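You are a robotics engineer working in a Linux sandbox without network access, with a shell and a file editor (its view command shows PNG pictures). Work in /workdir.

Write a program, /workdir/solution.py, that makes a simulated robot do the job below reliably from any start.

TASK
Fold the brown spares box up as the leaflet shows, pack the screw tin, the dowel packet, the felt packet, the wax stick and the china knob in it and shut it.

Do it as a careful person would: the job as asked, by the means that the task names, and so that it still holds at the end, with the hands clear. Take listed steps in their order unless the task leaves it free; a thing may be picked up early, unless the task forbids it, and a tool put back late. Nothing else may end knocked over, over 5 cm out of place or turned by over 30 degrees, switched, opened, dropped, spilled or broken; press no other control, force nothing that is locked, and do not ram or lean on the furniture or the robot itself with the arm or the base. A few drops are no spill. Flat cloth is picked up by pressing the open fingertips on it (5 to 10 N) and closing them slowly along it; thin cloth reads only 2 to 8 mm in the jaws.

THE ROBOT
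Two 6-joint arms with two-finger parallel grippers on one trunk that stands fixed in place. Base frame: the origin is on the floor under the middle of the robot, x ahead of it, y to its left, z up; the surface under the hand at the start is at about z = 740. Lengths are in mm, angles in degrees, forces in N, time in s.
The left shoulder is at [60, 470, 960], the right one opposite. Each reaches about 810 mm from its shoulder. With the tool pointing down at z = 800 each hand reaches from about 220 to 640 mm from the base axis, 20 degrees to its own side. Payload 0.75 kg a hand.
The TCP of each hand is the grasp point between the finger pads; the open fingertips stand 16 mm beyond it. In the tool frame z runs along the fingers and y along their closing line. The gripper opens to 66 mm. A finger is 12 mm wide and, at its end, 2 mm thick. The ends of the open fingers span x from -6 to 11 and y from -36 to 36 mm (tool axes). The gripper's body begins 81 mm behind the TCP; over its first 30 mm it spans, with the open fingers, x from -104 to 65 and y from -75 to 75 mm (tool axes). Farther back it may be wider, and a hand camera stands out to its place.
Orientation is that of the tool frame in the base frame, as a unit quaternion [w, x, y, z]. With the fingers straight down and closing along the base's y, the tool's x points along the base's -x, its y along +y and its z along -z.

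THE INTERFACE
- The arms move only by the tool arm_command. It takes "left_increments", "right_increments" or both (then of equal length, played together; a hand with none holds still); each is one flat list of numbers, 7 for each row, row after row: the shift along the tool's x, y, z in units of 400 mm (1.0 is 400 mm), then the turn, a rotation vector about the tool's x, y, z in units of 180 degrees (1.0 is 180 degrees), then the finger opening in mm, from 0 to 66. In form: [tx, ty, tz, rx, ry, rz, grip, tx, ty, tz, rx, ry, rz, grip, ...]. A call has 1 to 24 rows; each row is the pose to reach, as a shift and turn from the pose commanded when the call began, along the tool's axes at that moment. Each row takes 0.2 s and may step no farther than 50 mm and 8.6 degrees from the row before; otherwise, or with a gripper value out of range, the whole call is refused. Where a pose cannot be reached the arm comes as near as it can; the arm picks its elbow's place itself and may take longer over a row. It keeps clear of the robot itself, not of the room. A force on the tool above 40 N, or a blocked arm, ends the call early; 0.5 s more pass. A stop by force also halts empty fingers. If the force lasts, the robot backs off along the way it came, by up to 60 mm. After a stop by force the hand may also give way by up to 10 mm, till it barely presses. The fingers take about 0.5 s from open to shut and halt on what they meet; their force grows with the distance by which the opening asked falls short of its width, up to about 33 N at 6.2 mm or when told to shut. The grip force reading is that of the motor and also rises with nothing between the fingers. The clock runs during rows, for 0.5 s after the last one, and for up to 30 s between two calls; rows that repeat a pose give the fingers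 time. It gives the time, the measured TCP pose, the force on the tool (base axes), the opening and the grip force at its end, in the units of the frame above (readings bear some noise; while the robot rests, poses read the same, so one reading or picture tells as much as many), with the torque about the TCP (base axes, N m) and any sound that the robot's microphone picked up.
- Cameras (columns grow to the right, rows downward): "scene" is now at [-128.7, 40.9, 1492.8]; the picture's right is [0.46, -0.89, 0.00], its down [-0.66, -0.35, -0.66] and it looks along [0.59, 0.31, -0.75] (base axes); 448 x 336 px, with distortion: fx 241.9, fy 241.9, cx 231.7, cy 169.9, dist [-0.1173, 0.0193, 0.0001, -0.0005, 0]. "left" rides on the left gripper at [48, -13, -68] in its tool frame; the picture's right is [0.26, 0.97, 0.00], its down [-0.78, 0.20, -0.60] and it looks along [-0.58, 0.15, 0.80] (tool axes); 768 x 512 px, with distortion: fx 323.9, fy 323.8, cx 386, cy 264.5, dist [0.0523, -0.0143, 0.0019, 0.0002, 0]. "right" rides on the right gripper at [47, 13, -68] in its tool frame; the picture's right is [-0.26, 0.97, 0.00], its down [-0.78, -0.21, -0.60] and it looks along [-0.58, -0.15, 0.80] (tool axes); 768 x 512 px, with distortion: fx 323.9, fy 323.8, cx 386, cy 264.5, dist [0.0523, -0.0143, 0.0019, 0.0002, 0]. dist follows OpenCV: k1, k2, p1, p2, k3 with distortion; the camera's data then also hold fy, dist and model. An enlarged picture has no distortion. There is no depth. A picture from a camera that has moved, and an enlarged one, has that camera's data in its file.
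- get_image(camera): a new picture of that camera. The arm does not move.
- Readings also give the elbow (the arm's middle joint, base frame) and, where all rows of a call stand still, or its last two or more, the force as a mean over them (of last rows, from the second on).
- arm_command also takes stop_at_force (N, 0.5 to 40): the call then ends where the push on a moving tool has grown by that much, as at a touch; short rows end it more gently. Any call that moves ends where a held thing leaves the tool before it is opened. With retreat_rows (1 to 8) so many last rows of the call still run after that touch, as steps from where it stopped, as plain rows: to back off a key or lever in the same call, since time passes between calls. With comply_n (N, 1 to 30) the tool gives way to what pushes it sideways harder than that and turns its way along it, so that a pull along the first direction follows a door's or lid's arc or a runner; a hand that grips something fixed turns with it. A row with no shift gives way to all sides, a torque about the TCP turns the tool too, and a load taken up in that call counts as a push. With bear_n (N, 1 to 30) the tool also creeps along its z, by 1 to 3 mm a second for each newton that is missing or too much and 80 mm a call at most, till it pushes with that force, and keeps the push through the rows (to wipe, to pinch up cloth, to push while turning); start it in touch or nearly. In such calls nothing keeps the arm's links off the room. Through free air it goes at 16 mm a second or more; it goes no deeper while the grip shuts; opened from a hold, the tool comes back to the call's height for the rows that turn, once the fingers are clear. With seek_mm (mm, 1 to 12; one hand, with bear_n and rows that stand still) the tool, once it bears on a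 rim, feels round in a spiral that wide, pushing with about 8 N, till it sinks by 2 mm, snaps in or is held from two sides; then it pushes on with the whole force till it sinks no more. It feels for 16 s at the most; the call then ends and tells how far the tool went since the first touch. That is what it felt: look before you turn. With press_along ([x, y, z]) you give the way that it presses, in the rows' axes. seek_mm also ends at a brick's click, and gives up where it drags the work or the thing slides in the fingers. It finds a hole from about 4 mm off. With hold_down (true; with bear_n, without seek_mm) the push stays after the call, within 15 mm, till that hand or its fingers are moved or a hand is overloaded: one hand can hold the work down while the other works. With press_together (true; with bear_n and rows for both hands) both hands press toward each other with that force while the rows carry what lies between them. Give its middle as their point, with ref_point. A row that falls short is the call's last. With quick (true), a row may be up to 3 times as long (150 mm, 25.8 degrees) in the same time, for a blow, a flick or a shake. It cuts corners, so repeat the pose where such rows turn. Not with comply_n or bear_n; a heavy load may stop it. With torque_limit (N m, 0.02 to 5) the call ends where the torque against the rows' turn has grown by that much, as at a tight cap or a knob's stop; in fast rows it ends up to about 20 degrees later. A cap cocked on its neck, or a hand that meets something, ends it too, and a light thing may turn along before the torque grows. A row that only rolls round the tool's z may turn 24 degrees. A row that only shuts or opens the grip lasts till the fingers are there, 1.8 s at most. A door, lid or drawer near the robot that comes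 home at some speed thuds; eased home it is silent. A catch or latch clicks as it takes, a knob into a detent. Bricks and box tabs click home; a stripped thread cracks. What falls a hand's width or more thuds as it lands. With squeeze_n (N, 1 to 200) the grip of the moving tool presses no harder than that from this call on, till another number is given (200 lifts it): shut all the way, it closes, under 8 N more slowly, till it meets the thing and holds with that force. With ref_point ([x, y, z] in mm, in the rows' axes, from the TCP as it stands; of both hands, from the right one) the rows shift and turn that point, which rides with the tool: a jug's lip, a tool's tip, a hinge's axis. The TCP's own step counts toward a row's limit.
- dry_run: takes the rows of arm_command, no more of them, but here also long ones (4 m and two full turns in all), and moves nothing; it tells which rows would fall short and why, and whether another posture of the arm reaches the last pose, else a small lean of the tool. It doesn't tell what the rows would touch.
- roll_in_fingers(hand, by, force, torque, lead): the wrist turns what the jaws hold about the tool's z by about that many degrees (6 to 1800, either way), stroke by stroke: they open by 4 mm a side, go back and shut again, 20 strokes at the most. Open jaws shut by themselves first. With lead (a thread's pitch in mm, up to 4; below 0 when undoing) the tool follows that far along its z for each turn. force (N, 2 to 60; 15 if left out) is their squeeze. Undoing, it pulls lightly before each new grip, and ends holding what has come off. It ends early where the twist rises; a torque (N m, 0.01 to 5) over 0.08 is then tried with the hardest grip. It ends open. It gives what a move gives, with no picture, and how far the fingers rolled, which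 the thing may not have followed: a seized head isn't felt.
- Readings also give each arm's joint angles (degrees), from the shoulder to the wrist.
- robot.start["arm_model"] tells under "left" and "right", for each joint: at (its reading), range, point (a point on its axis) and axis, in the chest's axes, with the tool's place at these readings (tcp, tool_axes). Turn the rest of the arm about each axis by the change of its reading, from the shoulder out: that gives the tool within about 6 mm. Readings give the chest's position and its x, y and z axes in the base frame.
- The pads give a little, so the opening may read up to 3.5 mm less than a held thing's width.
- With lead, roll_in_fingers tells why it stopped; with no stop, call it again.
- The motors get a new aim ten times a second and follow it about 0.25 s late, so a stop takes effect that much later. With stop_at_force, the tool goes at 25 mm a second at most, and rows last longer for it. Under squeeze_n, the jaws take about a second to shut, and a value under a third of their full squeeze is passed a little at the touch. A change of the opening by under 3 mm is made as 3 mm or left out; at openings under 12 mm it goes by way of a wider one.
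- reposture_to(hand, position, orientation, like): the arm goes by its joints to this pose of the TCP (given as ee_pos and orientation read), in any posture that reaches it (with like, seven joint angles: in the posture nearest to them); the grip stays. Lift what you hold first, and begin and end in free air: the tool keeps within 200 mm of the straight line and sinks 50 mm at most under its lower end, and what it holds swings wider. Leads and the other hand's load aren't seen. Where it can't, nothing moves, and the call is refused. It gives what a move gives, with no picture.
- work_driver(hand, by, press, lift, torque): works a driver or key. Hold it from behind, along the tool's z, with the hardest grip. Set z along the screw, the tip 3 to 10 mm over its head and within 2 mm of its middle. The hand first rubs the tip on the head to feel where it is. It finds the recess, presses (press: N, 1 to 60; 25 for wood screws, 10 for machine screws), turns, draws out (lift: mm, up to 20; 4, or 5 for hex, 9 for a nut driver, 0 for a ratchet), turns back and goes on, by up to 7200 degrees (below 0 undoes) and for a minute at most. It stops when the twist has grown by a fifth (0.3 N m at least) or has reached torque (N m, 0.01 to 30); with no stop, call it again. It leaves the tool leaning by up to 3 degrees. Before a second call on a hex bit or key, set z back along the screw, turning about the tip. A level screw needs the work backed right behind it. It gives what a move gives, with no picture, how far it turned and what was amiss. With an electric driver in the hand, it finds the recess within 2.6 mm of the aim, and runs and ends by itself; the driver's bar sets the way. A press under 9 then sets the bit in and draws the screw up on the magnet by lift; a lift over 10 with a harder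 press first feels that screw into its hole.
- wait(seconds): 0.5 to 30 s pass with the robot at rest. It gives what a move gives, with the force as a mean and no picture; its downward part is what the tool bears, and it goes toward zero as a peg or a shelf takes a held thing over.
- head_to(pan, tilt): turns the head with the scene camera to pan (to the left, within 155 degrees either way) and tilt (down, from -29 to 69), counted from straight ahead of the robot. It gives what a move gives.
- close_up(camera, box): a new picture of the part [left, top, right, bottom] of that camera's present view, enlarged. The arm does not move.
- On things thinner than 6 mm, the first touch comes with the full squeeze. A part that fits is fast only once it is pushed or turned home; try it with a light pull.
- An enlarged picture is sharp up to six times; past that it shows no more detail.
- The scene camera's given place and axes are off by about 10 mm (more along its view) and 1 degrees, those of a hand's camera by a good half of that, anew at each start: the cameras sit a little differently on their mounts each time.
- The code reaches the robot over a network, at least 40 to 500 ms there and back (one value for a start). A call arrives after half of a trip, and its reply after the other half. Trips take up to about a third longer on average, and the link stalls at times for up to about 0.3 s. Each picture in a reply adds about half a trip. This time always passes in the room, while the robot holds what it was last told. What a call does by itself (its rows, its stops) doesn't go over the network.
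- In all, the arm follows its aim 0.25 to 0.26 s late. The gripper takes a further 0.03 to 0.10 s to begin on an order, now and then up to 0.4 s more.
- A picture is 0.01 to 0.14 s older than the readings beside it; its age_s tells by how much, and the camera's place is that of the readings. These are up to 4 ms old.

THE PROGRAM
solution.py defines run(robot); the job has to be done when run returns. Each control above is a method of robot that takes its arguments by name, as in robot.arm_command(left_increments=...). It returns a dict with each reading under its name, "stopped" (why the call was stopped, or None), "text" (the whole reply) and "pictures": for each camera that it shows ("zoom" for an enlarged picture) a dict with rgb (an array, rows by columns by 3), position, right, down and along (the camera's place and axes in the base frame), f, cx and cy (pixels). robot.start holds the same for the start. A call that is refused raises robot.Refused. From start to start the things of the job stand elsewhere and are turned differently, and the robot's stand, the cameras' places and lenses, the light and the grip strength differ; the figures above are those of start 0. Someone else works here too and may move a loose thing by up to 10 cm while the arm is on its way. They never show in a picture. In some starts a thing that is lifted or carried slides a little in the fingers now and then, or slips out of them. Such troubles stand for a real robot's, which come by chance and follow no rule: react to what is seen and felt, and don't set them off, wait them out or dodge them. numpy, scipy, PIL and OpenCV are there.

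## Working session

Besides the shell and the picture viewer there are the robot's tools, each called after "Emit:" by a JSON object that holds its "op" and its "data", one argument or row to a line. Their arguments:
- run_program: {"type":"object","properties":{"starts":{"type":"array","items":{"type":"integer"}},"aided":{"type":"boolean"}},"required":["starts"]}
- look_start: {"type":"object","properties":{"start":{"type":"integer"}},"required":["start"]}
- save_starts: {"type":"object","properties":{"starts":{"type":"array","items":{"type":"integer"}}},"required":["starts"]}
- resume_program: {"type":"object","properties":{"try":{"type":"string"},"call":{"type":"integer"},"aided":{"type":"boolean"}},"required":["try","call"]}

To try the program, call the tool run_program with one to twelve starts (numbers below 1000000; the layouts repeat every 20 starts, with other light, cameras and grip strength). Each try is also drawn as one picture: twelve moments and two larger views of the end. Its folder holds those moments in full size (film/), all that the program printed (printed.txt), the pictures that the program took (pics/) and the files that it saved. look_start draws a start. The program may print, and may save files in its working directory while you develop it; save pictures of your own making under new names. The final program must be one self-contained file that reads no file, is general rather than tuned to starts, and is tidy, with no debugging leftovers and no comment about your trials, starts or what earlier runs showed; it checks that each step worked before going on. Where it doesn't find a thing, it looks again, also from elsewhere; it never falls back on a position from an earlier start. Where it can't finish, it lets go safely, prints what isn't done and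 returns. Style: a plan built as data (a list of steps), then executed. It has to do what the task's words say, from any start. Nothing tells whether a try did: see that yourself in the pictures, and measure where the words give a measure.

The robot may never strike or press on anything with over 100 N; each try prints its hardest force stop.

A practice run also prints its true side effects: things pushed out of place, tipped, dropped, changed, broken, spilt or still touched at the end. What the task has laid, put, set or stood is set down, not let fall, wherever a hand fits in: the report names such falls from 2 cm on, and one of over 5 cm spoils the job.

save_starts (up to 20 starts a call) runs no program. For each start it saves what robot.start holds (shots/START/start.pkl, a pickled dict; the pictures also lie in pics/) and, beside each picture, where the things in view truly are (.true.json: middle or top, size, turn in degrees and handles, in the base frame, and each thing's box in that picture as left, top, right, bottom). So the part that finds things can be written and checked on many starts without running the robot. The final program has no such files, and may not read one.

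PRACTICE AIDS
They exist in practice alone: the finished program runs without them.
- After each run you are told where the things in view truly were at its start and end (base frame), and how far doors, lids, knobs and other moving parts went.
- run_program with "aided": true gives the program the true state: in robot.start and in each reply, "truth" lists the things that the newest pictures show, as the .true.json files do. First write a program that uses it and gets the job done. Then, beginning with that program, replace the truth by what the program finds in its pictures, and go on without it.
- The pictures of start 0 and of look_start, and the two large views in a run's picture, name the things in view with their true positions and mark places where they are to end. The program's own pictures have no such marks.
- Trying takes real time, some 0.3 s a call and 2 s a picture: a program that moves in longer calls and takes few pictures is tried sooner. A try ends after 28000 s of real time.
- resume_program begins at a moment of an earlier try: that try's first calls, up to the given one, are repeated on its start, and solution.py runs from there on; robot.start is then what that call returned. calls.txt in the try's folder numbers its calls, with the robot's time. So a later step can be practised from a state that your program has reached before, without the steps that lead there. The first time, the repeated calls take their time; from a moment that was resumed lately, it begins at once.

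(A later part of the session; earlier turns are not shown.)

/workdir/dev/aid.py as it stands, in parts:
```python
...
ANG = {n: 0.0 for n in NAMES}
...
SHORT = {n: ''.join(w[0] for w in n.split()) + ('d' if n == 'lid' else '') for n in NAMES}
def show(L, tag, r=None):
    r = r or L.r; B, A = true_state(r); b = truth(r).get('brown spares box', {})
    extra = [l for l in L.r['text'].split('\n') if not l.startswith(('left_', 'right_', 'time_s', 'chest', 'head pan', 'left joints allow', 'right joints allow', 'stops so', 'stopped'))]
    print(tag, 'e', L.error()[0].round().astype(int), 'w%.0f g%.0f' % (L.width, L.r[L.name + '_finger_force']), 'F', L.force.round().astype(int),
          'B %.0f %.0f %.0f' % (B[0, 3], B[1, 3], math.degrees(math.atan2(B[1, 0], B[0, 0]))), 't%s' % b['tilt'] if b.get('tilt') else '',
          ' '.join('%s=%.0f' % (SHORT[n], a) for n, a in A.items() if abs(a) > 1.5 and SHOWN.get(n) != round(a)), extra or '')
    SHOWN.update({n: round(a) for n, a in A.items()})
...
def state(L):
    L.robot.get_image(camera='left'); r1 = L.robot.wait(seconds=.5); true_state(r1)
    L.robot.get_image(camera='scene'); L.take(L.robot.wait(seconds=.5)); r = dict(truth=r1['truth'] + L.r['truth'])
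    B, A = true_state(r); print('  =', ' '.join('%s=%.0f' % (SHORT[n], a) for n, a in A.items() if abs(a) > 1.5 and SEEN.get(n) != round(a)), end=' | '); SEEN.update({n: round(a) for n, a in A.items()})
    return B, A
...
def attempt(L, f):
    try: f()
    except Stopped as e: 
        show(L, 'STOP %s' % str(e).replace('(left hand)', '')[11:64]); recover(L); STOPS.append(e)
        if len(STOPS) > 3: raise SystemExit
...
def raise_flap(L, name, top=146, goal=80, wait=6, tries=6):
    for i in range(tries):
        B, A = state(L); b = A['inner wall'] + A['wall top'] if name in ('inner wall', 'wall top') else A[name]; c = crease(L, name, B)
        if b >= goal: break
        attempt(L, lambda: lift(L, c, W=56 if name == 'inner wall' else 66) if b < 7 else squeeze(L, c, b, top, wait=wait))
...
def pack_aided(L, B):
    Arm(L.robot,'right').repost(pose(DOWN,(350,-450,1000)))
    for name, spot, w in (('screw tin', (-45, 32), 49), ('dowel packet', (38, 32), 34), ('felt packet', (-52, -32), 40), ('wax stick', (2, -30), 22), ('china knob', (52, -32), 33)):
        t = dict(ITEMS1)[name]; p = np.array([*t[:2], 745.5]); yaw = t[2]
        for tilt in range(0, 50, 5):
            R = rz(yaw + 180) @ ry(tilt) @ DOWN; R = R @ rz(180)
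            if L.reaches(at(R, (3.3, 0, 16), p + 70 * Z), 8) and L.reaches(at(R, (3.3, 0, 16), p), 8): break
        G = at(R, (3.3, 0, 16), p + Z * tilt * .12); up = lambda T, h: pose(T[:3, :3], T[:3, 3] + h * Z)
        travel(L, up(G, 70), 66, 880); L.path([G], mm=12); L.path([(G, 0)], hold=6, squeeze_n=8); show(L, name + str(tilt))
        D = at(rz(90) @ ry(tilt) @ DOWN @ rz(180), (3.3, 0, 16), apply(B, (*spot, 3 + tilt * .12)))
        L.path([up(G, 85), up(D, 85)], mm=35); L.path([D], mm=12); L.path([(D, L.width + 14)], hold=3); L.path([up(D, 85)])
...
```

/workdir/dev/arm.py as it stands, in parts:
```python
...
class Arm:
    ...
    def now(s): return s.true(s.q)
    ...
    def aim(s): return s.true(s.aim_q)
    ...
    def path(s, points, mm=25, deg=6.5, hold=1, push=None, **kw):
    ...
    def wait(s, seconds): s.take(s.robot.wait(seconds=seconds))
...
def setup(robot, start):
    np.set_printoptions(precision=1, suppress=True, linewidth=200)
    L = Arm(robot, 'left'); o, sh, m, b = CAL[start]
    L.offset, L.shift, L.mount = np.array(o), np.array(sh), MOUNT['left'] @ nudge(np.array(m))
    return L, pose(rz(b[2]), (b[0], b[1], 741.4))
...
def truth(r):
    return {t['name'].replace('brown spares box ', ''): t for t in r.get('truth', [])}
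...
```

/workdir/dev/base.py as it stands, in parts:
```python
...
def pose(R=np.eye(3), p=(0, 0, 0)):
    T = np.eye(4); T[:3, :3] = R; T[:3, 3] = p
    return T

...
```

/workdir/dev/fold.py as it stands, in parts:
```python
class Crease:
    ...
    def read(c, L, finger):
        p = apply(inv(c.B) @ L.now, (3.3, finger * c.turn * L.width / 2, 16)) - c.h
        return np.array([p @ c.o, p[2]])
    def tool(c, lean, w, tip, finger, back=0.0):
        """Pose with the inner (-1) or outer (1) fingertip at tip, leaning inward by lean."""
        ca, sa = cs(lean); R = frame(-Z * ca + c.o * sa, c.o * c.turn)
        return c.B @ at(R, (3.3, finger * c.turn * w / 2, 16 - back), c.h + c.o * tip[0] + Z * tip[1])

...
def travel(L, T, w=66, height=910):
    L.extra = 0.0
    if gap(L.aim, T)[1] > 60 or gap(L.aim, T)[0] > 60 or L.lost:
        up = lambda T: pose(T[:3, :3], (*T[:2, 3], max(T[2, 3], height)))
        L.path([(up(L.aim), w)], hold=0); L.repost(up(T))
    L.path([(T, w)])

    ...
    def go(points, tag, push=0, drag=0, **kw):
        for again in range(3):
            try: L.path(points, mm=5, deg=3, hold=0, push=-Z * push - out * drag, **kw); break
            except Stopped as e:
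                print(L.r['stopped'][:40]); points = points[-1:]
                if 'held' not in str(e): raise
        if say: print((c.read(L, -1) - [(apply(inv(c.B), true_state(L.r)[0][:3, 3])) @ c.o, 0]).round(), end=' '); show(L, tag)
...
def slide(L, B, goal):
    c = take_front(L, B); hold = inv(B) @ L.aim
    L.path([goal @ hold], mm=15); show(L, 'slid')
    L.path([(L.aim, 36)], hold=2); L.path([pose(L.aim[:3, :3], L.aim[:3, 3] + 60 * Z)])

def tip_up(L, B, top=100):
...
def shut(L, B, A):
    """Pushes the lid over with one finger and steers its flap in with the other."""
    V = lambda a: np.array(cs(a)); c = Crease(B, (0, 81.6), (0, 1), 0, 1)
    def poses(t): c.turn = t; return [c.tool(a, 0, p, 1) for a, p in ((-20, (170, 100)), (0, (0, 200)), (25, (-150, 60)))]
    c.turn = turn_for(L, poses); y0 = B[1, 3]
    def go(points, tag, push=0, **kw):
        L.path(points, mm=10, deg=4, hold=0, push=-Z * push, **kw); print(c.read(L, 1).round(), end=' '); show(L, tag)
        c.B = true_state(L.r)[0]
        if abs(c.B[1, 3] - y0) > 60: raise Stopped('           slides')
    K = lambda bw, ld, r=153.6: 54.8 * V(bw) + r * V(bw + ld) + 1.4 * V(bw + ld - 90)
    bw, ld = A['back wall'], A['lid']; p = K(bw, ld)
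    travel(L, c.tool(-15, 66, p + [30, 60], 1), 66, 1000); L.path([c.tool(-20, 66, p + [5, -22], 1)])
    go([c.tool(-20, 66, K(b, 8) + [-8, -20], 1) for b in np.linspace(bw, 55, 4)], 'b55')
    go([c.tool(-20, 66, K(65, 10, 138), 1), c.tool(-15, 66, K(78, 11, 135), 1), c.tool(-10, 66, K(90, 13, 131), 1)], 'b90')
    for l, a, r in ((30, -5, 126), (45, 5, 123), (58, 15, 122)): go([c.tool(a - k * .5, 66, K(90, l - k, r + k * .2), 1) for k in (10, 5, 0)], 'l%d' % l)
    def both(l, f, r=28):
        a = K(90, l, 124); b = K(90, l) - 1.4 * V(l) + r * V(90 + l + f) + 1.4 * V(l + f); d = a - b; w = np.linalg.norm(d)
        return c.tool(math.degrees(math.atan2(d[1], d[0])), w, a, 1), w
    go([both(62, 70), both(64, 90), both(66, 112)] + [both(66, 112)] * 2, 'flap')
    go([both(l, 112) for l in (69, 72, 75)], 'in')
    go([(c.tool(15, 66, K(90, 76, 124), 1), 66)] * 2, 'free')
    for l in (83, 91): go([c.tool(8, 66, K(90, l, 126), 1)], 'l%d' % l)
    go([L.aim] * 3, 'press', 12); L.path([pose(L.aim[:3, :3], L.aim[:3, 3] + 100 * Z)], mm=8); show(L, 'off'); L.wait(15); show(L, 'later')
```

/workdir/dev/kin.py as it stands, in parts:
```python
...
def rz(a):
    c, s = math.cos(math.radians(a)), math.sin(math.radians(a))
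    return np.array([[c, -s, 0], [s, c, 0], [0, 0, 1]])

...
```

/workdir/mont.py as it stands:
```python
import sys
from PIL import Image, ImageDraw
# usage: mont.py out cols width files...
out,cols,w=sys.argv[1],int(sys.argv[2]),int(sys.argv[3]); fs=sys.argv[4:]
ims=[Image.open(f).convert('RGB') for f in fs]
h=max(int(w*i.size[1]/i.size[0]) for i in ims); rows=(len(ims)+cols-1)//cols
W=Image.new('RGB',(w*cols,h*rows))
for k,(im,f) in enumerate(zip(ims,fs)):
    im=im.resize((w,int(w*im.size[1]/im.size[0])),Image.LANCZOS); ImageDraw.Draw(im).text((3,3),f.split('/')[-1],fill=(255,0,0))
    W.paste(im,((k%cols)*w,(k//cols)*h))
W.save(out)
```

Emit:
{"op": "resume_program", "data": {
  "try": "076_start1",
  "call": 1045,
  "aided": true
}}

```text
start 1: the program ran to its end; ended at 1774 s after 25 calls; force stops 0; side effects: none; picture: runs/077_start1/film.png
truly, at the start (base frame, mm): brown spares box middle [451.0, 396.0, 741.0], turned 6.0 degrees; screw tin middle [453.0, 96.0, 753.0], turned -96.0 degrees; brown spares box inside top [451.0, 397.0, 743.0], turned 6.0 degrees; dowel packet middle [359.0, 80.0, 753.0], turned -90.0 degrees; felt packet middle [442.0, 12.0, 752.0], turned -104.0 degrees; wax stick middle [347.0, -35.0, 752.0], turned -101.0 degrees; china knob middle [437.0, -66.0, 756.0], turned -96.0 degrees; flat grey tray middle [399.0, 18.0, 745.0], turned -96.0 degrees; brown spares box inner wall middle [469.0, 226.0, 741.0], turned to -0.0 degrees (shut 90.0, open 0.0); brown spares box left front ear middle [339.0, 276.0, 741.0], turned to -0.0 degrees (shut 90.0, open 0.0); brown spares box wall top middle [466.0, 256.0, 741.0], turned to -0.0 degrees (shut 90.0, open 0.0); brown spares box left side middle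 [328.0, 383.0, 741.0], turned to 0.0 degrees (shut 90.0, open 0.0); brown spares box front wall middle [463.0, 287.0, 741.0], turned to -0.0 degrees (shut 90.0, open 0.0); brown spares box left back ear middle [317.0, 490.0, 741.0], turned to 0.0 degrees (shut 90.0, open 0.0)
truly, at the end (base frame, mm): brown spares box middle [439.0, 388.0, 741.0], turned -3.0 degrees; screw tin middle [399.0, 420.0, 753.0], turned -88.0 degrees; brown spares box inside top [439.0, 389.0, 743.0], turned -3.0 degrees; dowel packet middle [483.0, 420.0, 752.0], turned -93.0 degrees; felt packet middle [422.0, 68.0, 752.0], turned -104.0 degrees; wax stick middle [442.0, 359.0, 751.0], turned -92.0 degrees; china knob middle [491.0, 357.0, 755.0], turned -87.0 degrees; brown spares box wall top middle [435.0, 309.0, 797.0], turned to 89.1 degrees (shut 90.0, open 0.0); brown spares box front wall middle [435.0, 306.0, 769.0], turned to 89.5 degrees (shut 90.0, open 0.0); brown spares box lid flap middle [443.0, 463.0, 932.0], turned to 89.3 degrees (shut 90.0, open 0.0); brown spares box right side middle [536.0, 383.0, 769.0], turned to 89.5 degrees (shut 90.0, open 0.0); brown spares box left side middle [343.0, 392.0, 769.0], turned to 89.5 degrees (shut 90.0, open 0.0); brown spares box right lid wing middle [536.0, 470.0, 859.0], turned to 88.1 degrees (shut 90.0, open 0.0); brown spares box lid middle [445.0, 496.0, 859.0], turned to 49.1 degrees (shut 90.0, open 0.0); brown spares box left lid wing middle [351.0, 479.0, 859.0], turned to 87.9 degrees (shut 90.0, open 0.0); brown spares box right back ear middle [510.0, 464.0, 769.0], turned to 86.6 degrees (shut 90.0, open 0.0)
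truly, parts that move: brown spares box inner wall turns from 90 (shut) to 0 (open) degrees: -0 at the start, -0 to 90.2 on the way, 90.1 at the end; brown spares box left front ear turns from 90 (shut) to 0 (open) degrees: -0 at the start, -0 to 89.6 on the way, 89.6 at the end; brown spares box wall top turns from 90 (shut) to 0 (open) degrees: -0 at the start, -0 to 89.1 on the way, 89.1 at the end; brown spares box left side turns from 90 (shut) to 0 (open) degrees: 0 at the start, 0 to 89.6 on the way, 89.5 at the end; brown spares box front wall turns from 90 (shut) to 0 (open) degrees: -0 at the start, -0 to 89.5 on the way, 89.5 at the end; brown spares box left back ear turns from 90 (shut) to 0 (open) degrees: 0 at the start, 0 to 89.5 on the way, 89.5 at the end; brown spares box right side turns from 90 (shut) to 0 (open) degrees: 89.2 at the start, 89.1 to 89.5 on the way, 89.5 at the end; brown spares box right back ear turns from 90 (shut) to 0 (open) degrees: 83.9 at the start, 82.9 to 89.5 on the way, 86.6 at the end
  = ls=89 rs=89 lfe=90 rfe=90 rbe=83 fw=90 wt=89 iw=90 bw=27 ld=6 | [ 94. 161.] b55 e [0 0 0] w66 g0 F [4 2 0] B 439 391 -3  ls=89 rs=89 lfe=90 rfe=90 lbe=87 rbe=87 fw=90 wt=89 iw=90 bw=54 ld=9 llw=88 rlw=88 lf=89 
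[-26. 185.] b90 e [1 2 3] w66 g0 F [2 0 1] B 439 391 -3  lbe=90 rbe=90 bw=88 ld=15 
[-60. 165.] l30 e [0 1 0] w66 g0 F [0 1 2] B 440 390 -3  bw=90 ld=29 
[-85. 145.] l45 e [1 1 2] w66 g0 F [-3  0  1] B 440 389 -3  bw=91 ld=43 
[-101.  122.] l58 e [1 1 2] w66 g0 F [-2  2  1] B 440 388 -3  ld=56 
[-113.  108.] flap e [ 1 -1  1] w35 g1 F [-4  1  1] B 440 388 -3  bw=90 ld=65 lf=110 
[-120.   90.] in e [1 0 2] w35 g1 F [-2  1  1] B 440 388 -3  ld=74 
[-119.   87.] free e [2 1 1] w66 g0 F [ 4 -1  0] B 440 387 -3  bw=91 ld=75 lf=98 
[-124.   72.] l83 e [1 1 1] w66 g0 F [ 3 -1  0] B 440 387 -3  ld=82 lf=96 
[-126.   55.] l91 e [2 0 1] w66 g0 F [2 0 3] B 440 387 -3  ld=90 lf=90 
[-126.   51.] press e [ 0  0 -3] w66 g0 F [ 4 -1  9] B 440 387 -3  rs=90 ld=92 lf=89 
off e [ 0 -1 -1] w66 g0 F [-1  0 -2] B 439 388 -3  ls=90 
later e [ 2 -3  6] w66 g0 F [ 2  0 -2] B 439 388 -3   
  = ls=90 rs=90 lbe=90 rbe=87 bw=48 ld=49 llw=88 rlw=88 lf=89 |
```

```bash
cd /workdir; tail -9 runs/077_start1/calls.txt | tr '\n' ';'; ls runs/077_start1/film; python3 mont.py v/m.png 3 460 $(ls runs/077_start1/film/*.png | tail -4) $(ls runs/077_start1/pics/*.png | tail -2)
```

```text
1062 1749.5 s arm_command;1063 1750.5 s arm_command;1064 1751.8 s arm_command;1065 1755.3 s arm_command;1066 1770.9 s wait;1067 1771.1 s get_image;1068 1772.3 s wait;1069 1772.5 s get_image;1070 1773.7 s wait;00_1607s.png
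01_1607s.png
02_1693s.png
03_1693s.png
04_1693s.png
05_1721s.png
06_1721s.png
07_1772s.png
08_1772s.png
09_1772s.png
10_1774s.png
11_1774s.png
```

View /workdir/v/m.png

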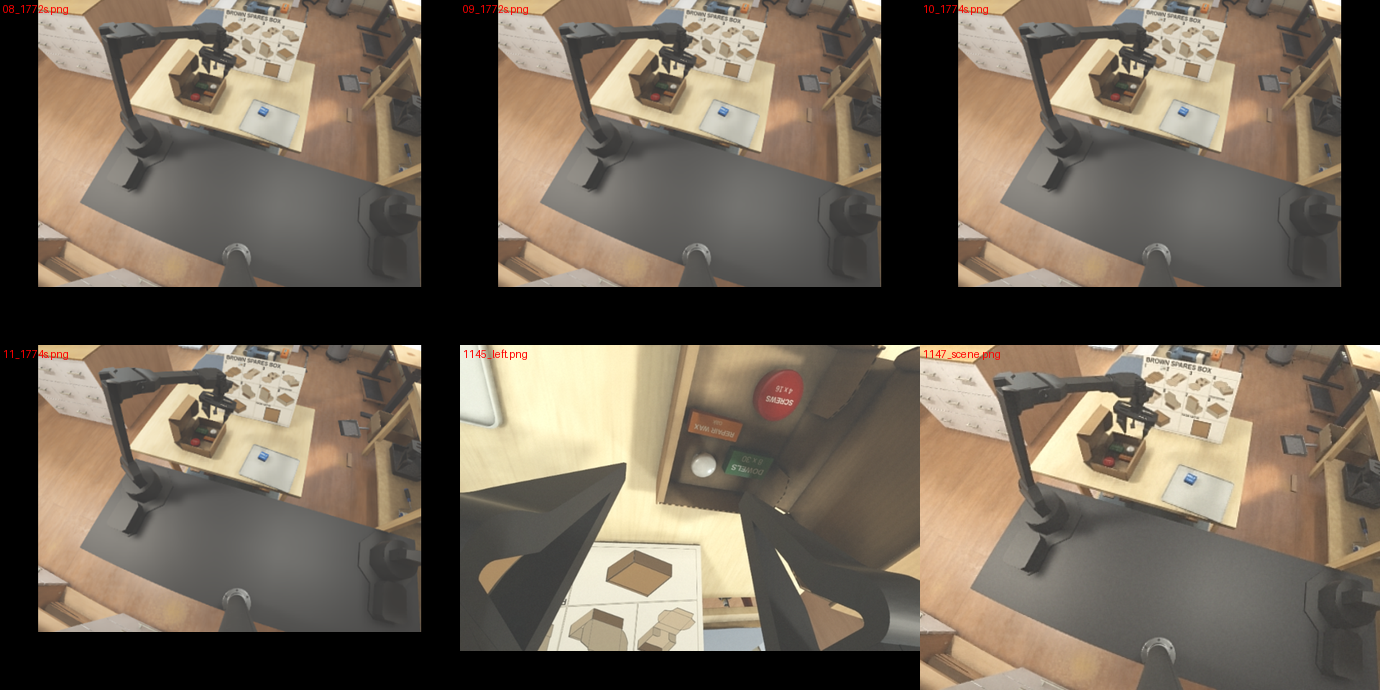

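```bash
cd /workdir; cat > dev/e1.py <<'E'
def run(robot):
    L,B=setup(robot,1)
    def say(tag):
        L.robot.get_image(camera='scene'); L.wait(.5)
        print(tag, L.now[2,3].round(), L.force[2], {SHORT[n]:t['now'] for n,t in truth(L.r).items() if 'now' in t}, [l for l in L.r['text'].split('\n') if 'heard' in l])
    say('p')
    L.path([L.aim]*3,push=-Z*22); say('hard')
    for h in (6,6,8,10,15,20):
        r=L.path([pose(L.aim[:3,:3],L.aim[:3,3]+h*Z)],mm=3); L.wait(2); say(h)
E
./b.sh base.py kin.py vis.py box.py arm.py aid.py fold.py e1.py
```

```text
(no output)
```

Emit:
{"op": "resume_program", "data": {
  "try": "077_start1",
  "call": 1064,
  "aided": true
}}

```text
start 1: the program ran to its end; ended at 1790 s after 29 calls; force stops 0; side effects: spares lid is still touched; picture: runs/078_start1/film.png
truly, at the start (base frame, mm): brown spares box middle [451.0, 396.0, 741.0], turned 6.0 degrees; screw tin middle [453.0, 96.0, 753.0], turned -96.0 degrees; brown spares box inside top [451.0, 397.0, 743.0], turned 6.0 degrees; dowel packet middle [359.0, 80.0, 753.0], turned -90.0 degrees; felt packet middle [442.0, 12.0, 752.0], turned -104.0 degrees; wax stick middle [347.0, -35.0, 752.0], turned -101.0 degrees; china knob middle [437.0, -66.0, 756.0], turned -96.0 degrees; flat grey tray middle [399.0, 18.0, 745.0], turned -96.0 degrees; brown spares box inner wall middle [469.0, 226.0, 741.0], turned to -0.0 degrees (shut 90.0, open 0.0); brown spares box left front ear middle [339.0, 276.0, 741.0], turned to -0.0 degrees (shut 90.0, open 0.0); brown spares box wall top middle [466.0, 256.0, 741.0], turned to -0.0 degrees (shut 90.0, open 0.0); brown spares box left side middle [328.0, 383.0, 741.0], turned to 0.0 degrees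 (shut 90.0, open 0.0); brown spares box front wall middle [463.0, 287.0, 741.0], turned to -0.0 degrees (shut 90.0, open 0.0); brown spares box left back ear middle [317.0, 490.0, 741.0], turned to 0.0 degrees (shut 90.0, open 0.0)
truly, at the end (base frame, mm): brown spares box middle [440.0, 387.0, 741.0], turned -3.0 degrees; brown spares box inside top [440.0, 389.0, 743.0], turned -3.0 degrees; dowel packet middle [483.0, 420.0, 752.0], turned -93.0 degrees; felt packet middle [422.0, 68.0, 752.0], turned -104.0 degrees; wax stick middle [442.0, 359.0, 751.0], turned -92.0 degrees; china knob middle [492.0, 357.0, 755.0], turned -87.0 degrees; brown spares box lid flap middle [437.0, 324.0, 837.0], turned to 89.3 degrees (shut 90.0, open 0.0); brown spares box wall top middle [436.0, 309.0, 797.0], turned to 89.1 degrees (shut 90.0, open 0.0); brown spares box inner wall middle [436.0, 313.0, 770.0], turned to 90.1 degrees (shut 90.0, open 0.0); brown spares box front wall middle [436.0, 306.0, 769.0], turned to 89.5 degrees (shut 90.0, open 0.0); brown spares box lid middle [440.0, 403.0, 827.0], turned to 71.0 degrees (shut 90.0, open 0.0); brown spares box right front ear middle [503.0, 306.0, 769.0], turned to 89.6 degrees (shut 90.0, open 0.0); brown spares box left lid wing middle [347.0, 396.0, 809.0], turned to 87.9 degrees (shut 90.0, open 0.0); brown spares box right side middle [536.0, 383.0, 769.0], turned to 89.5 degrees (shut 90.0, open 0.0); brown spares box left side middle [343.0, 392.0, 769.0], turned to 89.5 degrees (shut 90.0, open 0.0); flat grey tray middle [378.0, 22.0, 745.0], turned -96.0 degrees
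truly, parts that move: brown spares box inner wall turns from 90 (shut) to 0 (open) degrees: -0 at the start, -0 to 90.2 on the way, 90.1 at the end; brown spares box left front ear turns from 90 (shut) to 0 (open) degrees: -0 at the start, -0 to -0 on the way, -0 at the end; brown spares box wall top turns from 90 (shut) to 0 (open) degrees: -0 at the start, -0 to 89.1 on the way, 89.1 at the end; brown spares box left side turns from 90 (shut) to 0 (open) degrees: 0 at the start, 0 to 89.5 on the way, 89.5 at the end; brown spares box front wall turns from 90 (shut) to 0 (open) degrees: -0 at the start, -0 to 89.5 on the way, 89.5 at the end; brown spares box left back ear turns from 90 (shut) to 0 (open) degrees: 0 at the start, 0 to 89.5 on the way, 89.5 at the end; brown spares box right side turns from 90 (shut) to 0 (open) degrees: 89.1 at the start, 89.1 to 89.5 on the way, 89.5 at the end; brown spares box right front ear turns from 90 (shut) to 0 (open) degrees: 89.6 at the start, 89.6 to 89.6 on the way, 89.6 at the end
p 804.0 9.8 {'wt': 89.1, 'iw': 90.1, 'fw': 89.5, 'rfe': 89.6, 'ld': 92.2, 'rs': 89.5, 'ls': 89.5} []
hard 803.0 24.1 {'wt': 89.1, 'iw': 90.1, 'fw': 89.5, 'rfe': 89.6, 'ld': 92.2, 'rs': 89.5, 'ls': 89.5} []
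6 809.0 -0.9 {'wt': 89.1, 'fw': 89.5, 'iw': 90.1, 'rfe': 89.6, 'ld': 91.1, 'rs': 89.5, 'ls': 89.5} []
6 814.0 -2.1 {'wt': 89.1, 'lf': 89.2, 'fw': 89.5, 'iw': 90.1, 'rfe': 89.6, 'ld': 90.2, 'rs': 89.5, 'llw': 88.1, 'ls': 89.5} []
8 822.0 -1.6 {'wt': 89.1, 'lf': 91.3, 'iw': 90.1, 'fw': 89.5, 'rfe': 89.6, 'ld': 87.0, 'llw': 88.0, 'rs': 89.5, 'ls': 89.5} []
10 833.0 -1.7 {'lf': 93.1, 'wt': 89.1, 'iw': 90.1, 'fw': 89.5, 'rfe': 89.6, 'ld': 82.7, 'llw': 88.0, 'rs': 89.5, 'ls': 89.5} []
15 849.0 -1.9 {'lf': 93.2, 'wt': 89.1, 'iw': 90.1, 'fw': 89.5, 'ld': 77.2, 'rfe': 89.6, 'llw': 87.9, 'rs': 89.5, 'ls': 89.5} []
20 867.0 -1.1 {'lf': 89.3, 'wt': 89.1, 'iw': 90.1, 'fw': 89.5, 'ld': 71.0, 'rfe': 89.6, 'llw': 87.9, 'rs': 89.5, 'ls': 89.5} []
```

```bash
cd /workdir; python - <<'E'
s=open('/workdir/dev/fold.py').read()
a=s.index("    for l, a, r in ((30, -5, 126)"); b=s.index("    go([both(l, 112) for l in (69")
s=s[:a]+'''    def both(l, f, r, at=130):
        a = K(90, l, at); b = K(90, l) - 1.4 * V(l) + r * V(90 + l + f) + 1.4 * V(l + f); d = a - b; w = min(66, np.linalg.norm(d))
        return c.tool(math.degrees(math.atan2(d[1], d[0])), w, a, 1), w
    for l, a, r in ((30, -8, 128), (45, -8, 128), (60, -8, 134)): go([c.tool(a, 66, K(90, l - k, r), 1) for k in (10, 5, 0)], 'l%d' % l)
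    go([c.tool(a, 66, K(90, 62, 134), 1) for a in (0, 16)], 'over')
    go([both(62, 65, 44, 134), both(63, 80, 38, 133)], 'flap'); go([both(64, 92, 33, 132), both(66, 104, 28)] + [both(66, 104, 28)] * 2, 'flap')
'''+s[b:].replace("both(l, 112) for","both(l, 104, 28) for").replace("K(90, 76, 124)","K(90, 76, 130)").replace("K(90, l, 126)","K(90, l, 130)")
s=s.replace("""show(L, 'off'); L.wait(15); show(L, 'later')""","""show(L, 'off')
    for t in (1, 10, 30, 30): L.wait(t); state(L); print(ANG['lid'], ANG['back wall'], ANG['lid flap'])""")
open('/workdir/dev/fold.py','w').write(s)
s=open('/workdir/dev/aid.py').read()
s=s.replace("travel(L, up(G, 70), 66, 880); L.path([G], mm=12)","(travel(L, up(G, 85), 66, 950) if w == 49 else L.path([(up(G, 85), 66)], mm=35)); L.path([G], mm=12)")
open('/workdir/dev/aid.py','w').write(s)
E
cat > dev/e1.py <<'E'
def run(robot):
    L,B=setup(robot,1); L.lost=True; ANG.update({'front wall':89.5,'wall top':85,'inner wall':94})
    B,A=state(L); attempt(L,lambda:slide(L,B,pose(rz(0),(430,340,741.5))))
    raise_flap(L,'lid flap',95,45,wait=1,tries=3)
    for n in ('left lid wing','right lid wing'): raise_flap(L,n,150,84,wait=1,tries=4)
    B,A=state(L); attempt(L,lambda:slide(L,B,pose(rz(0),(430,390,741.5))))
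    B,A=state(L); attempt(L,lambda:tip_up(L,B))
    B,A=state(L); attempt(L,lambda:pack_aided(L,B))
    B,A=state(L); attempt(L,lambda:shut(L,B,A))
E
./b.sh base.py kin.py vis.py box.py arm.py aid.py fold.py e1.py
```

```text
(no output)
```

Emit:
{"op": "resume_program", "data": {
  "try": "071_start1",
  "call": 558,
  "aided": true
}}

```text
start 1: the program ran to its end; ended at 1467 s after 300 calls; force stops 0; side effects: spares flap is still touched; picture: runs/079_start1/film.png
truly, at the start (base frame, mm): brown spares box middle [451.0, 396.0, 741.0], turned 6.0 degrees; screw tin middle [453.0, 96.0, 753.0], turned -96.0 degrees; brown spares box inside top [451.0, 397.0, 743.0], turned 6.0 degrees; dowel packet middle [359.0, 80.0, 753.0], turned -90.0 degrees; felt packet middle [442.0, 12.0, 752.0], turned -104.0 degrees; wax stick middle [347.0, -35.0, 752.0], turned -101.0 degrees; china knob middle [437.0, -66.0, 756.0], turned -96.0 degrees; flat grey tray middle [399.0, 18.0, 745.0], turned -96.0 degrees; brown spares box inner wall middle [469.0, 226.0, 741.0], turned to -0.0 degrees (shut 90.0, open 0.0); brown spares box left front ear middle [339.0, 276.0, 741.0], turned to -0.0 degrees (shut 90.0, open 0.0); brown spares box wall top middle [466.0, 256.0, 741.0], turned to -0.0 degrees (shut 90.0, open 0.0); brown spares box left side middle [328.0, 383.0, 741.0], turned to 0.0 degrees (shut 90.0, open 0.0); brown spares box front wall middle [463.0, 287.0, 741.0], turned to -0.0 degrees (shut 90.0, open 0.0); brown spares box left back ear middle [317.0, 490.0, 741.0], turned to 0.0 degrees (shut 90.0, open 0.0)
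truly, at the end (base frame, mm): brown spares box middle [443.0, 383.0, 741.0], turned -1.0 degrees; screw tin middle [442.0, 418.0, 753.0], turned -94.0 degrees; brown spares box inside top [443.0, 385.0, 743.0], turned -1.0 degrees; dowel packet middle [489.0, 416.0, 752.0], turned -92.0 degrees; felt packet middle [422.0, 68.0, 752.0], turned -101.0 degrees; wax stick middle [449.0, 348.0, 751.0], turned -89.0 degrees; china knob middle [503.0, 354.0, 755.0], turned -83.0 degrees; brown spares box lid flap middle [443.0, 340.0, 903.0], turned to 36.4 degrees (shut 90.0, open 0.0); brown spares box wall top middle [442.0, 305.0, 797.0], turned to 88.9 degrees (shut 90.0, open 0.0); brown spares box lid middle [444.0, 418.0, 848.0], turned to 56.4 degrees (shut 90.0, open 0.0); brown spares box front wall middle [442.0, 301.0, 769.0], turned to 89.5 degrees (shut 90.0, open 0.0); brown spares box left lid wing middle [350.0, 402.0, 835.0], turned to 86.8 degrees (shut 90.0, open 0.0); brown spares box right side middle [540.0, 382.0, 769.0], turned to 89.1 degrees (shut 90.0, open 0.0); brown spares box left side middle [346.0, 385.0, 769.0], turned to 89.1 degrees (shut 90.0, open 0.0); flat grey tray middle [379.0, 20.0, 745.0], turned -93.0 degrees; box leaflet middle [765.0, 190.0, 873.0], turned -90.0 degrees
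truly, parts that move: brown spares box inner wall turns from 90 (shut) to 0 (open) degrees: -0 at the start, -0 to 94.2 on the way, 90.4 at the end; brown spares box left front ear turns from 90 (shut) to 0 (open) degrees: -0 at the start, -0 to 89.6 on the way, 89.6 at the end; brown spares box wall top turns from 90 (shut) to 0 (open) degrees: -0 at the start, -0 to 90.6 on the way, 88.9 at the end; brown spares box left side turns from 90 (shut) to 0 (open) degrees: 0 at the start, 0 to 90 on the way, 89.1 at the end; brown spares box front wall turns from 90 (shut) to 0 (open) degrees: -0 at the start, -0 to 90.5 on the way, 89.5 at the end; brown spares box left back ear turns from 90 (shut) to 0 (open) degrees: 0 at the start, 0 to 90.7 on the way, 89.5 at the end; brown spares box right side turns from 90 (shut) to 0 (open) degrees: 89.7 at the start, 89 to 89.7 on the way, 89.1 at the end; brown spares box right back ear turns from 90 (shut) to 0 (open) degrees: 79.2 at the start, 79.2 to 90.2 on the way, 89.5 at the end
[-10   0  23] B 443 327 -3  llw=156 
  = llw=87 |   =  | lifted e [0 1 0] w53 g5 F [ 7  1 15] B 442 326 -3  llw=87 rlw=56 
  = rlw=29 | sq121 e [-2  0 -1] w21 g0 F [ 9  1 18] B 440 325 -2  rlw=126 
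  = rlw=71 | sq149 e [-2  0 -1] w22 g0 F [ 6  1 17] B 436 323 -2  rlw=154 
  = rlw=88 |   =  | slid e [ 0 -1 -1] w9 g14 F [ 3 -3 -2] B 432 389 0  wt=88 rlw=88 
  = wt=88 iw=91 | tip25 e [1 0 1] w9 g22 F [ 2 -1 -1] B 434 408 -0 t21 wt=89 iw=91 bw=12 
tip50 e [ 1 -2  4] w10 g22 F [-5 -4  7] B 434 446 -1 t40 rs=89 rbe=80 wt=91 iw=90 bw=21 
tip75 e [1 1 4] w10 g22 F [-3 -2  4] B 433 486 -1 t67 lbe=88 rbe=88 wt=89 iw=92 bw=62 ld=6 
tip100 e [ 1  3 11] w10 g22 F [-4 -1 15] B 433 530 -1 t93 lbe=91 rbe=90 bw=90 
down e [0 1 0] w8 g20 F [-3  1  0] B 432 390 0 t1 lbe=85 rbe=84 bw=31 
  = rs=89 lbe=85 rbe=84 wt=89 iw=92 bw=31 ld=5 | screw tin0 e [-2  0 -1] w48 g6 F [-2  0  3] B 433 390 0  ld=5 
dowel packet0 e [-2  0 -2] w33 g6 F [-2  4  3] B 428 390 0  ls=89 bw=30 
felt packet15 e [ 0 -1 -3] w0 g0 F [0 3 5] B 427 390 0   
wax stick5 e [-1  1 -3] w21 g7 F [0 0 4] B 427 390 0   
china knob45 e [ 1 -2  0] w32 g6 F [-3  4  1] B 427 390 0   
  = ls=89 lfe=90 rfe=90 rbe=82 iw=90 bw=26 | [ 95. 161.] b55 e [1 1 0] w66 g0 F [ 4  2 -1] B 439 392 -1  lfe=90 rfe=90 lbe=87 rbe=87 iw=90 bw=54 ld=9 llw=86 
[-27. 185.] b90 e [0 1 2] w66 g0 F [2 1 0] B 438 392 -1  lbe=90 rbe=90 fw=89 bw=88 ld=14 
[-62. 167.] l30 e [1 1 1] w66 g1 F [0 1 2] B 438 391 -1  fw=90 bw=90 ld=29 
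[-86. 150.] l45 e [1 4 3] w66 g1 F [-1  3  9] B 438 391 -1  ld=42 lf=46 
[-100.  141.] l60 e [ 3 14 17] w67 g3 F [-8  9 32] B 440 384 -1  ld=47 lf=40 
[-117.  120.] over e [1 1 1] w66 g0 F [-3  3  1] B 441 378 0  bw=91 ld=60 llw=87 lf=45 
[-115.  120.] flap e [ 0 -2  1] w58 g6 F [-4  2  2] B 442 378 -1  bw=90 ld=61 lf=55 
[-110.  117.] flap e [ 0 -1  1] w56 g6 F [-4  1  2] B 442 379 -1  bw=85 ld=68 lf=63 
[-119.  100.] in e [ 0 -2  3] w56 g6 F [-3  0  2] B 443 379 -1  bw=86 ld=75 llw=88 lf=64 
[-126.   88.] free e [0 0 1] w66 g1 F [ 3 -1  0] B 443 383 -1  bw=90 ld=76 lf=41 
[-130.   73.] l83 e [ 1 -1  1] w65 g0 F [ 3 -2  0] B 443 383 -1  ld=82 
[-130.   61.] l91 e [2 0 7] w66 g1 F [-2  0 12] B 443 383 -1  ld=88 lf=15 
[-130.   61.] press e [2 0 7] w66 g1 F [ 0  0 22] B 443 383 -1   
off e [-1 -1  0] w66 g0 F [-1  1 -2] B 443 383 -1  bw=83 ld=59 llw=87 lf=35 
  = lbe=90 rbe=90 bw=82 ld=58 lf=35 | 58.1 82.0 35.0
  = ld=57 | 57.3 81.7 35.1
  = bw=81 lf=36 | 56.6 80.55378387500498 36.1
  = ld=56 | 56.4 80.55378387500498 36.4
```

```bash
cd /workdir; ls; wc -l dev/*.py; cat dev/base.py dev/kin.py
```

```text
__pycache__
b.sh
calls.sh
dev
flat.pkl
flat2.pkl
geo.py
lib.py
mont.py
pics
rect.py
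rect2.py
runs
shots
solution.py
start0
t1.py
t2.py
t3.py
t4.py
t5.py
t6.py
t7.py
t8.py
t9.py
tab.py
v
zm.sh
   83 dev/aid.py
  118 dev/arm.py
   49 dev/base.py
   81 dev/box.py
    9 dev/e1.py
  213 dev/fold.py
   50 dev/kin.py
   76 dev/vis.py
  679 total
import copy
import math
import numpy as np
import cv2
from scipy.spatial.transform import Rotation, Slerp
from scipy.optimize import least_squares

def unit(v):
    v = np.asarray(v, float)
    return v / np.linalg.norm(v)

def rot(axis, deg):
    return Rotation.from_rotvec(unit(axis) * math.radians(deg)).as_matrix()

X, Y, Z = np.eye(3)

def pose(R=np.eye(3), p=(0, 0, 0)):
    T = np.eye(4); T[:3, :3] = R; T[:3, 3] = p
    return T

def inv(T):
    return pose(T[:3, :3].T, -T[:3, :3].T @ T[:3, 3])

def apply(T, P):
    return np.asarray(P, float) @ T[:3, :3].T + T[:3, 3]

def rotvec(R):
    return np.degrees(Rotation.from_matrix(R).as_rotvec())

def from_rotvec(v):
    return Rotation.from_rotvec(np.radians(v)).as_matrix()

def frame(z, y):
    z = unit(z); y = unit(np.asarray(y, float) - z * (z @ y))
    return np.column_stack([np.cross(y, z), y, z])

def quat_matrix(q):
    return Rotation.from_quat([q[1], q[2], q[3], q[0]]).as_matrix()

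def matrix_quat(R):
    q = Rotation.from_matrix(R).as_quat()
    return [float(q[3]), float(q[0]), float(q[1]), float(q[2])]

def blend(A, B, s):
    return pose(A[:3, :3] @ from_rotvec(s * rotvec(A[:3, :3].T @ B[:3, :3])), A[:3, 3] + s * (B[:3, 3] - A[:3, 3]))

def gap(A, B):
    return np.linalg.norm(A[:3, 3] - B[:3, 3]), np.linalg.norm(rotvec(A[:3, :3].T @ B[:3, :3]))


SIDE = {'left': -1, 'right': 1}
Q_LOW = np.array([-175, -104, 2, -175, -105, -175.])
Q_HIGH = np.array([175, 70, 178, 175, 126, 175.])
TOOL_AXES = np.array([[0, 0, 1], [0, 1, 0], [-1, 0, 0.]])

def rx(a):
    c, s = math.cos(math.radians(a)), math.sin(math.radians(a))
    return np.array([[1, 0, 0], [0, c, -s], [0, s, c]])
def ry(a):
    c, s = math.cos(math.radians(a)), math.sin(math.radians(a))
    return np.array([[c, 0, s], [0, 1, 0], [-s, 0, c]])
def rz(a):
    c, s = math.cos(math.radians(a)), math.sin(math.radians(a))
    return np.array([[c, -s, 0], [s, c, 0], [0, 0, 1]])

def chain(name, q):
    m = SIDE[name]
    S = np.array([60, -470. * m, 960])
    R1 = rz(m * q[0]); R2 = R1 @ ry(q[1]); E = S + R2 @ [59.55, 0, 300]
    R3 = R2 @ ry(q[2] - 90); W = E + R3[:, 0] * 300
    R4 = R3 @ rx(m * q[3]); R5 = R4 @ ry(q[4]); R6 = R5 @ rx(m * q[5])
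    T = pose(R6 @ TOOL_AXES, W + R6[:, 0] * 199.7)
    axes = np.array([m * Z, R1[:, 1], R1[:, 1], m * R3[:, 0], R4[:, 1], m * R5[:, 0]])
    return T, np.array([S, S, E, W, W, W]), axes

def fk(name, q):
    return chain(name, q)[0]

def ik(name, T, near=None):
    m = SIDE[name]
    R6 = T[:3, :3] @ TOOL_AXES.T
    d = T[:3, 3] - 199.7 * R6[:, 0] - [60, -470. * m, 960]
    a, b, L = math.hypot(59.55, 300), 300., np.linalg.norm(d)
    if L > a + b - 0.01 or L < 80:
        return None
    phi = math.degrees(math.atan2(d[1], d[0]))
    up = math.degrees(math.atan2(d[2], math.hypot(d[0], d[1])))
    A = math.degrees(math.acos((a * a + L * L - b * b) / (2 * a * L)))
    B = math.degrees(math.acos((b * b + L * L - a * a) / (2 * b * L)))
    q2 = 90 - up - A - math.degrees(math.atan2(59.55, 300))
    q3 = B - up + 90 - q2
    M = (rz(phi) @ ry(q2 + q3 - 90)).T @ R6
    out = []
    for s in (1, -1):
        q5 = s * math.degrees(math.acos(np.clip(M[0, 0], -1, 1)))
        q4 = math.degrees(math.atan2(s * M[1, 0], -s * M[2, 0]))
        q6 = math.degrees(math.atan2(s * M[0, 1], s * M[0, 2]))
        out.append(np.array([m * phi, q2, q3, m * q4, q5, m * q6]))
    return out[0] if near is None else min(out, key=lambda q: np.abs(q - near)[3:].sum())
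```

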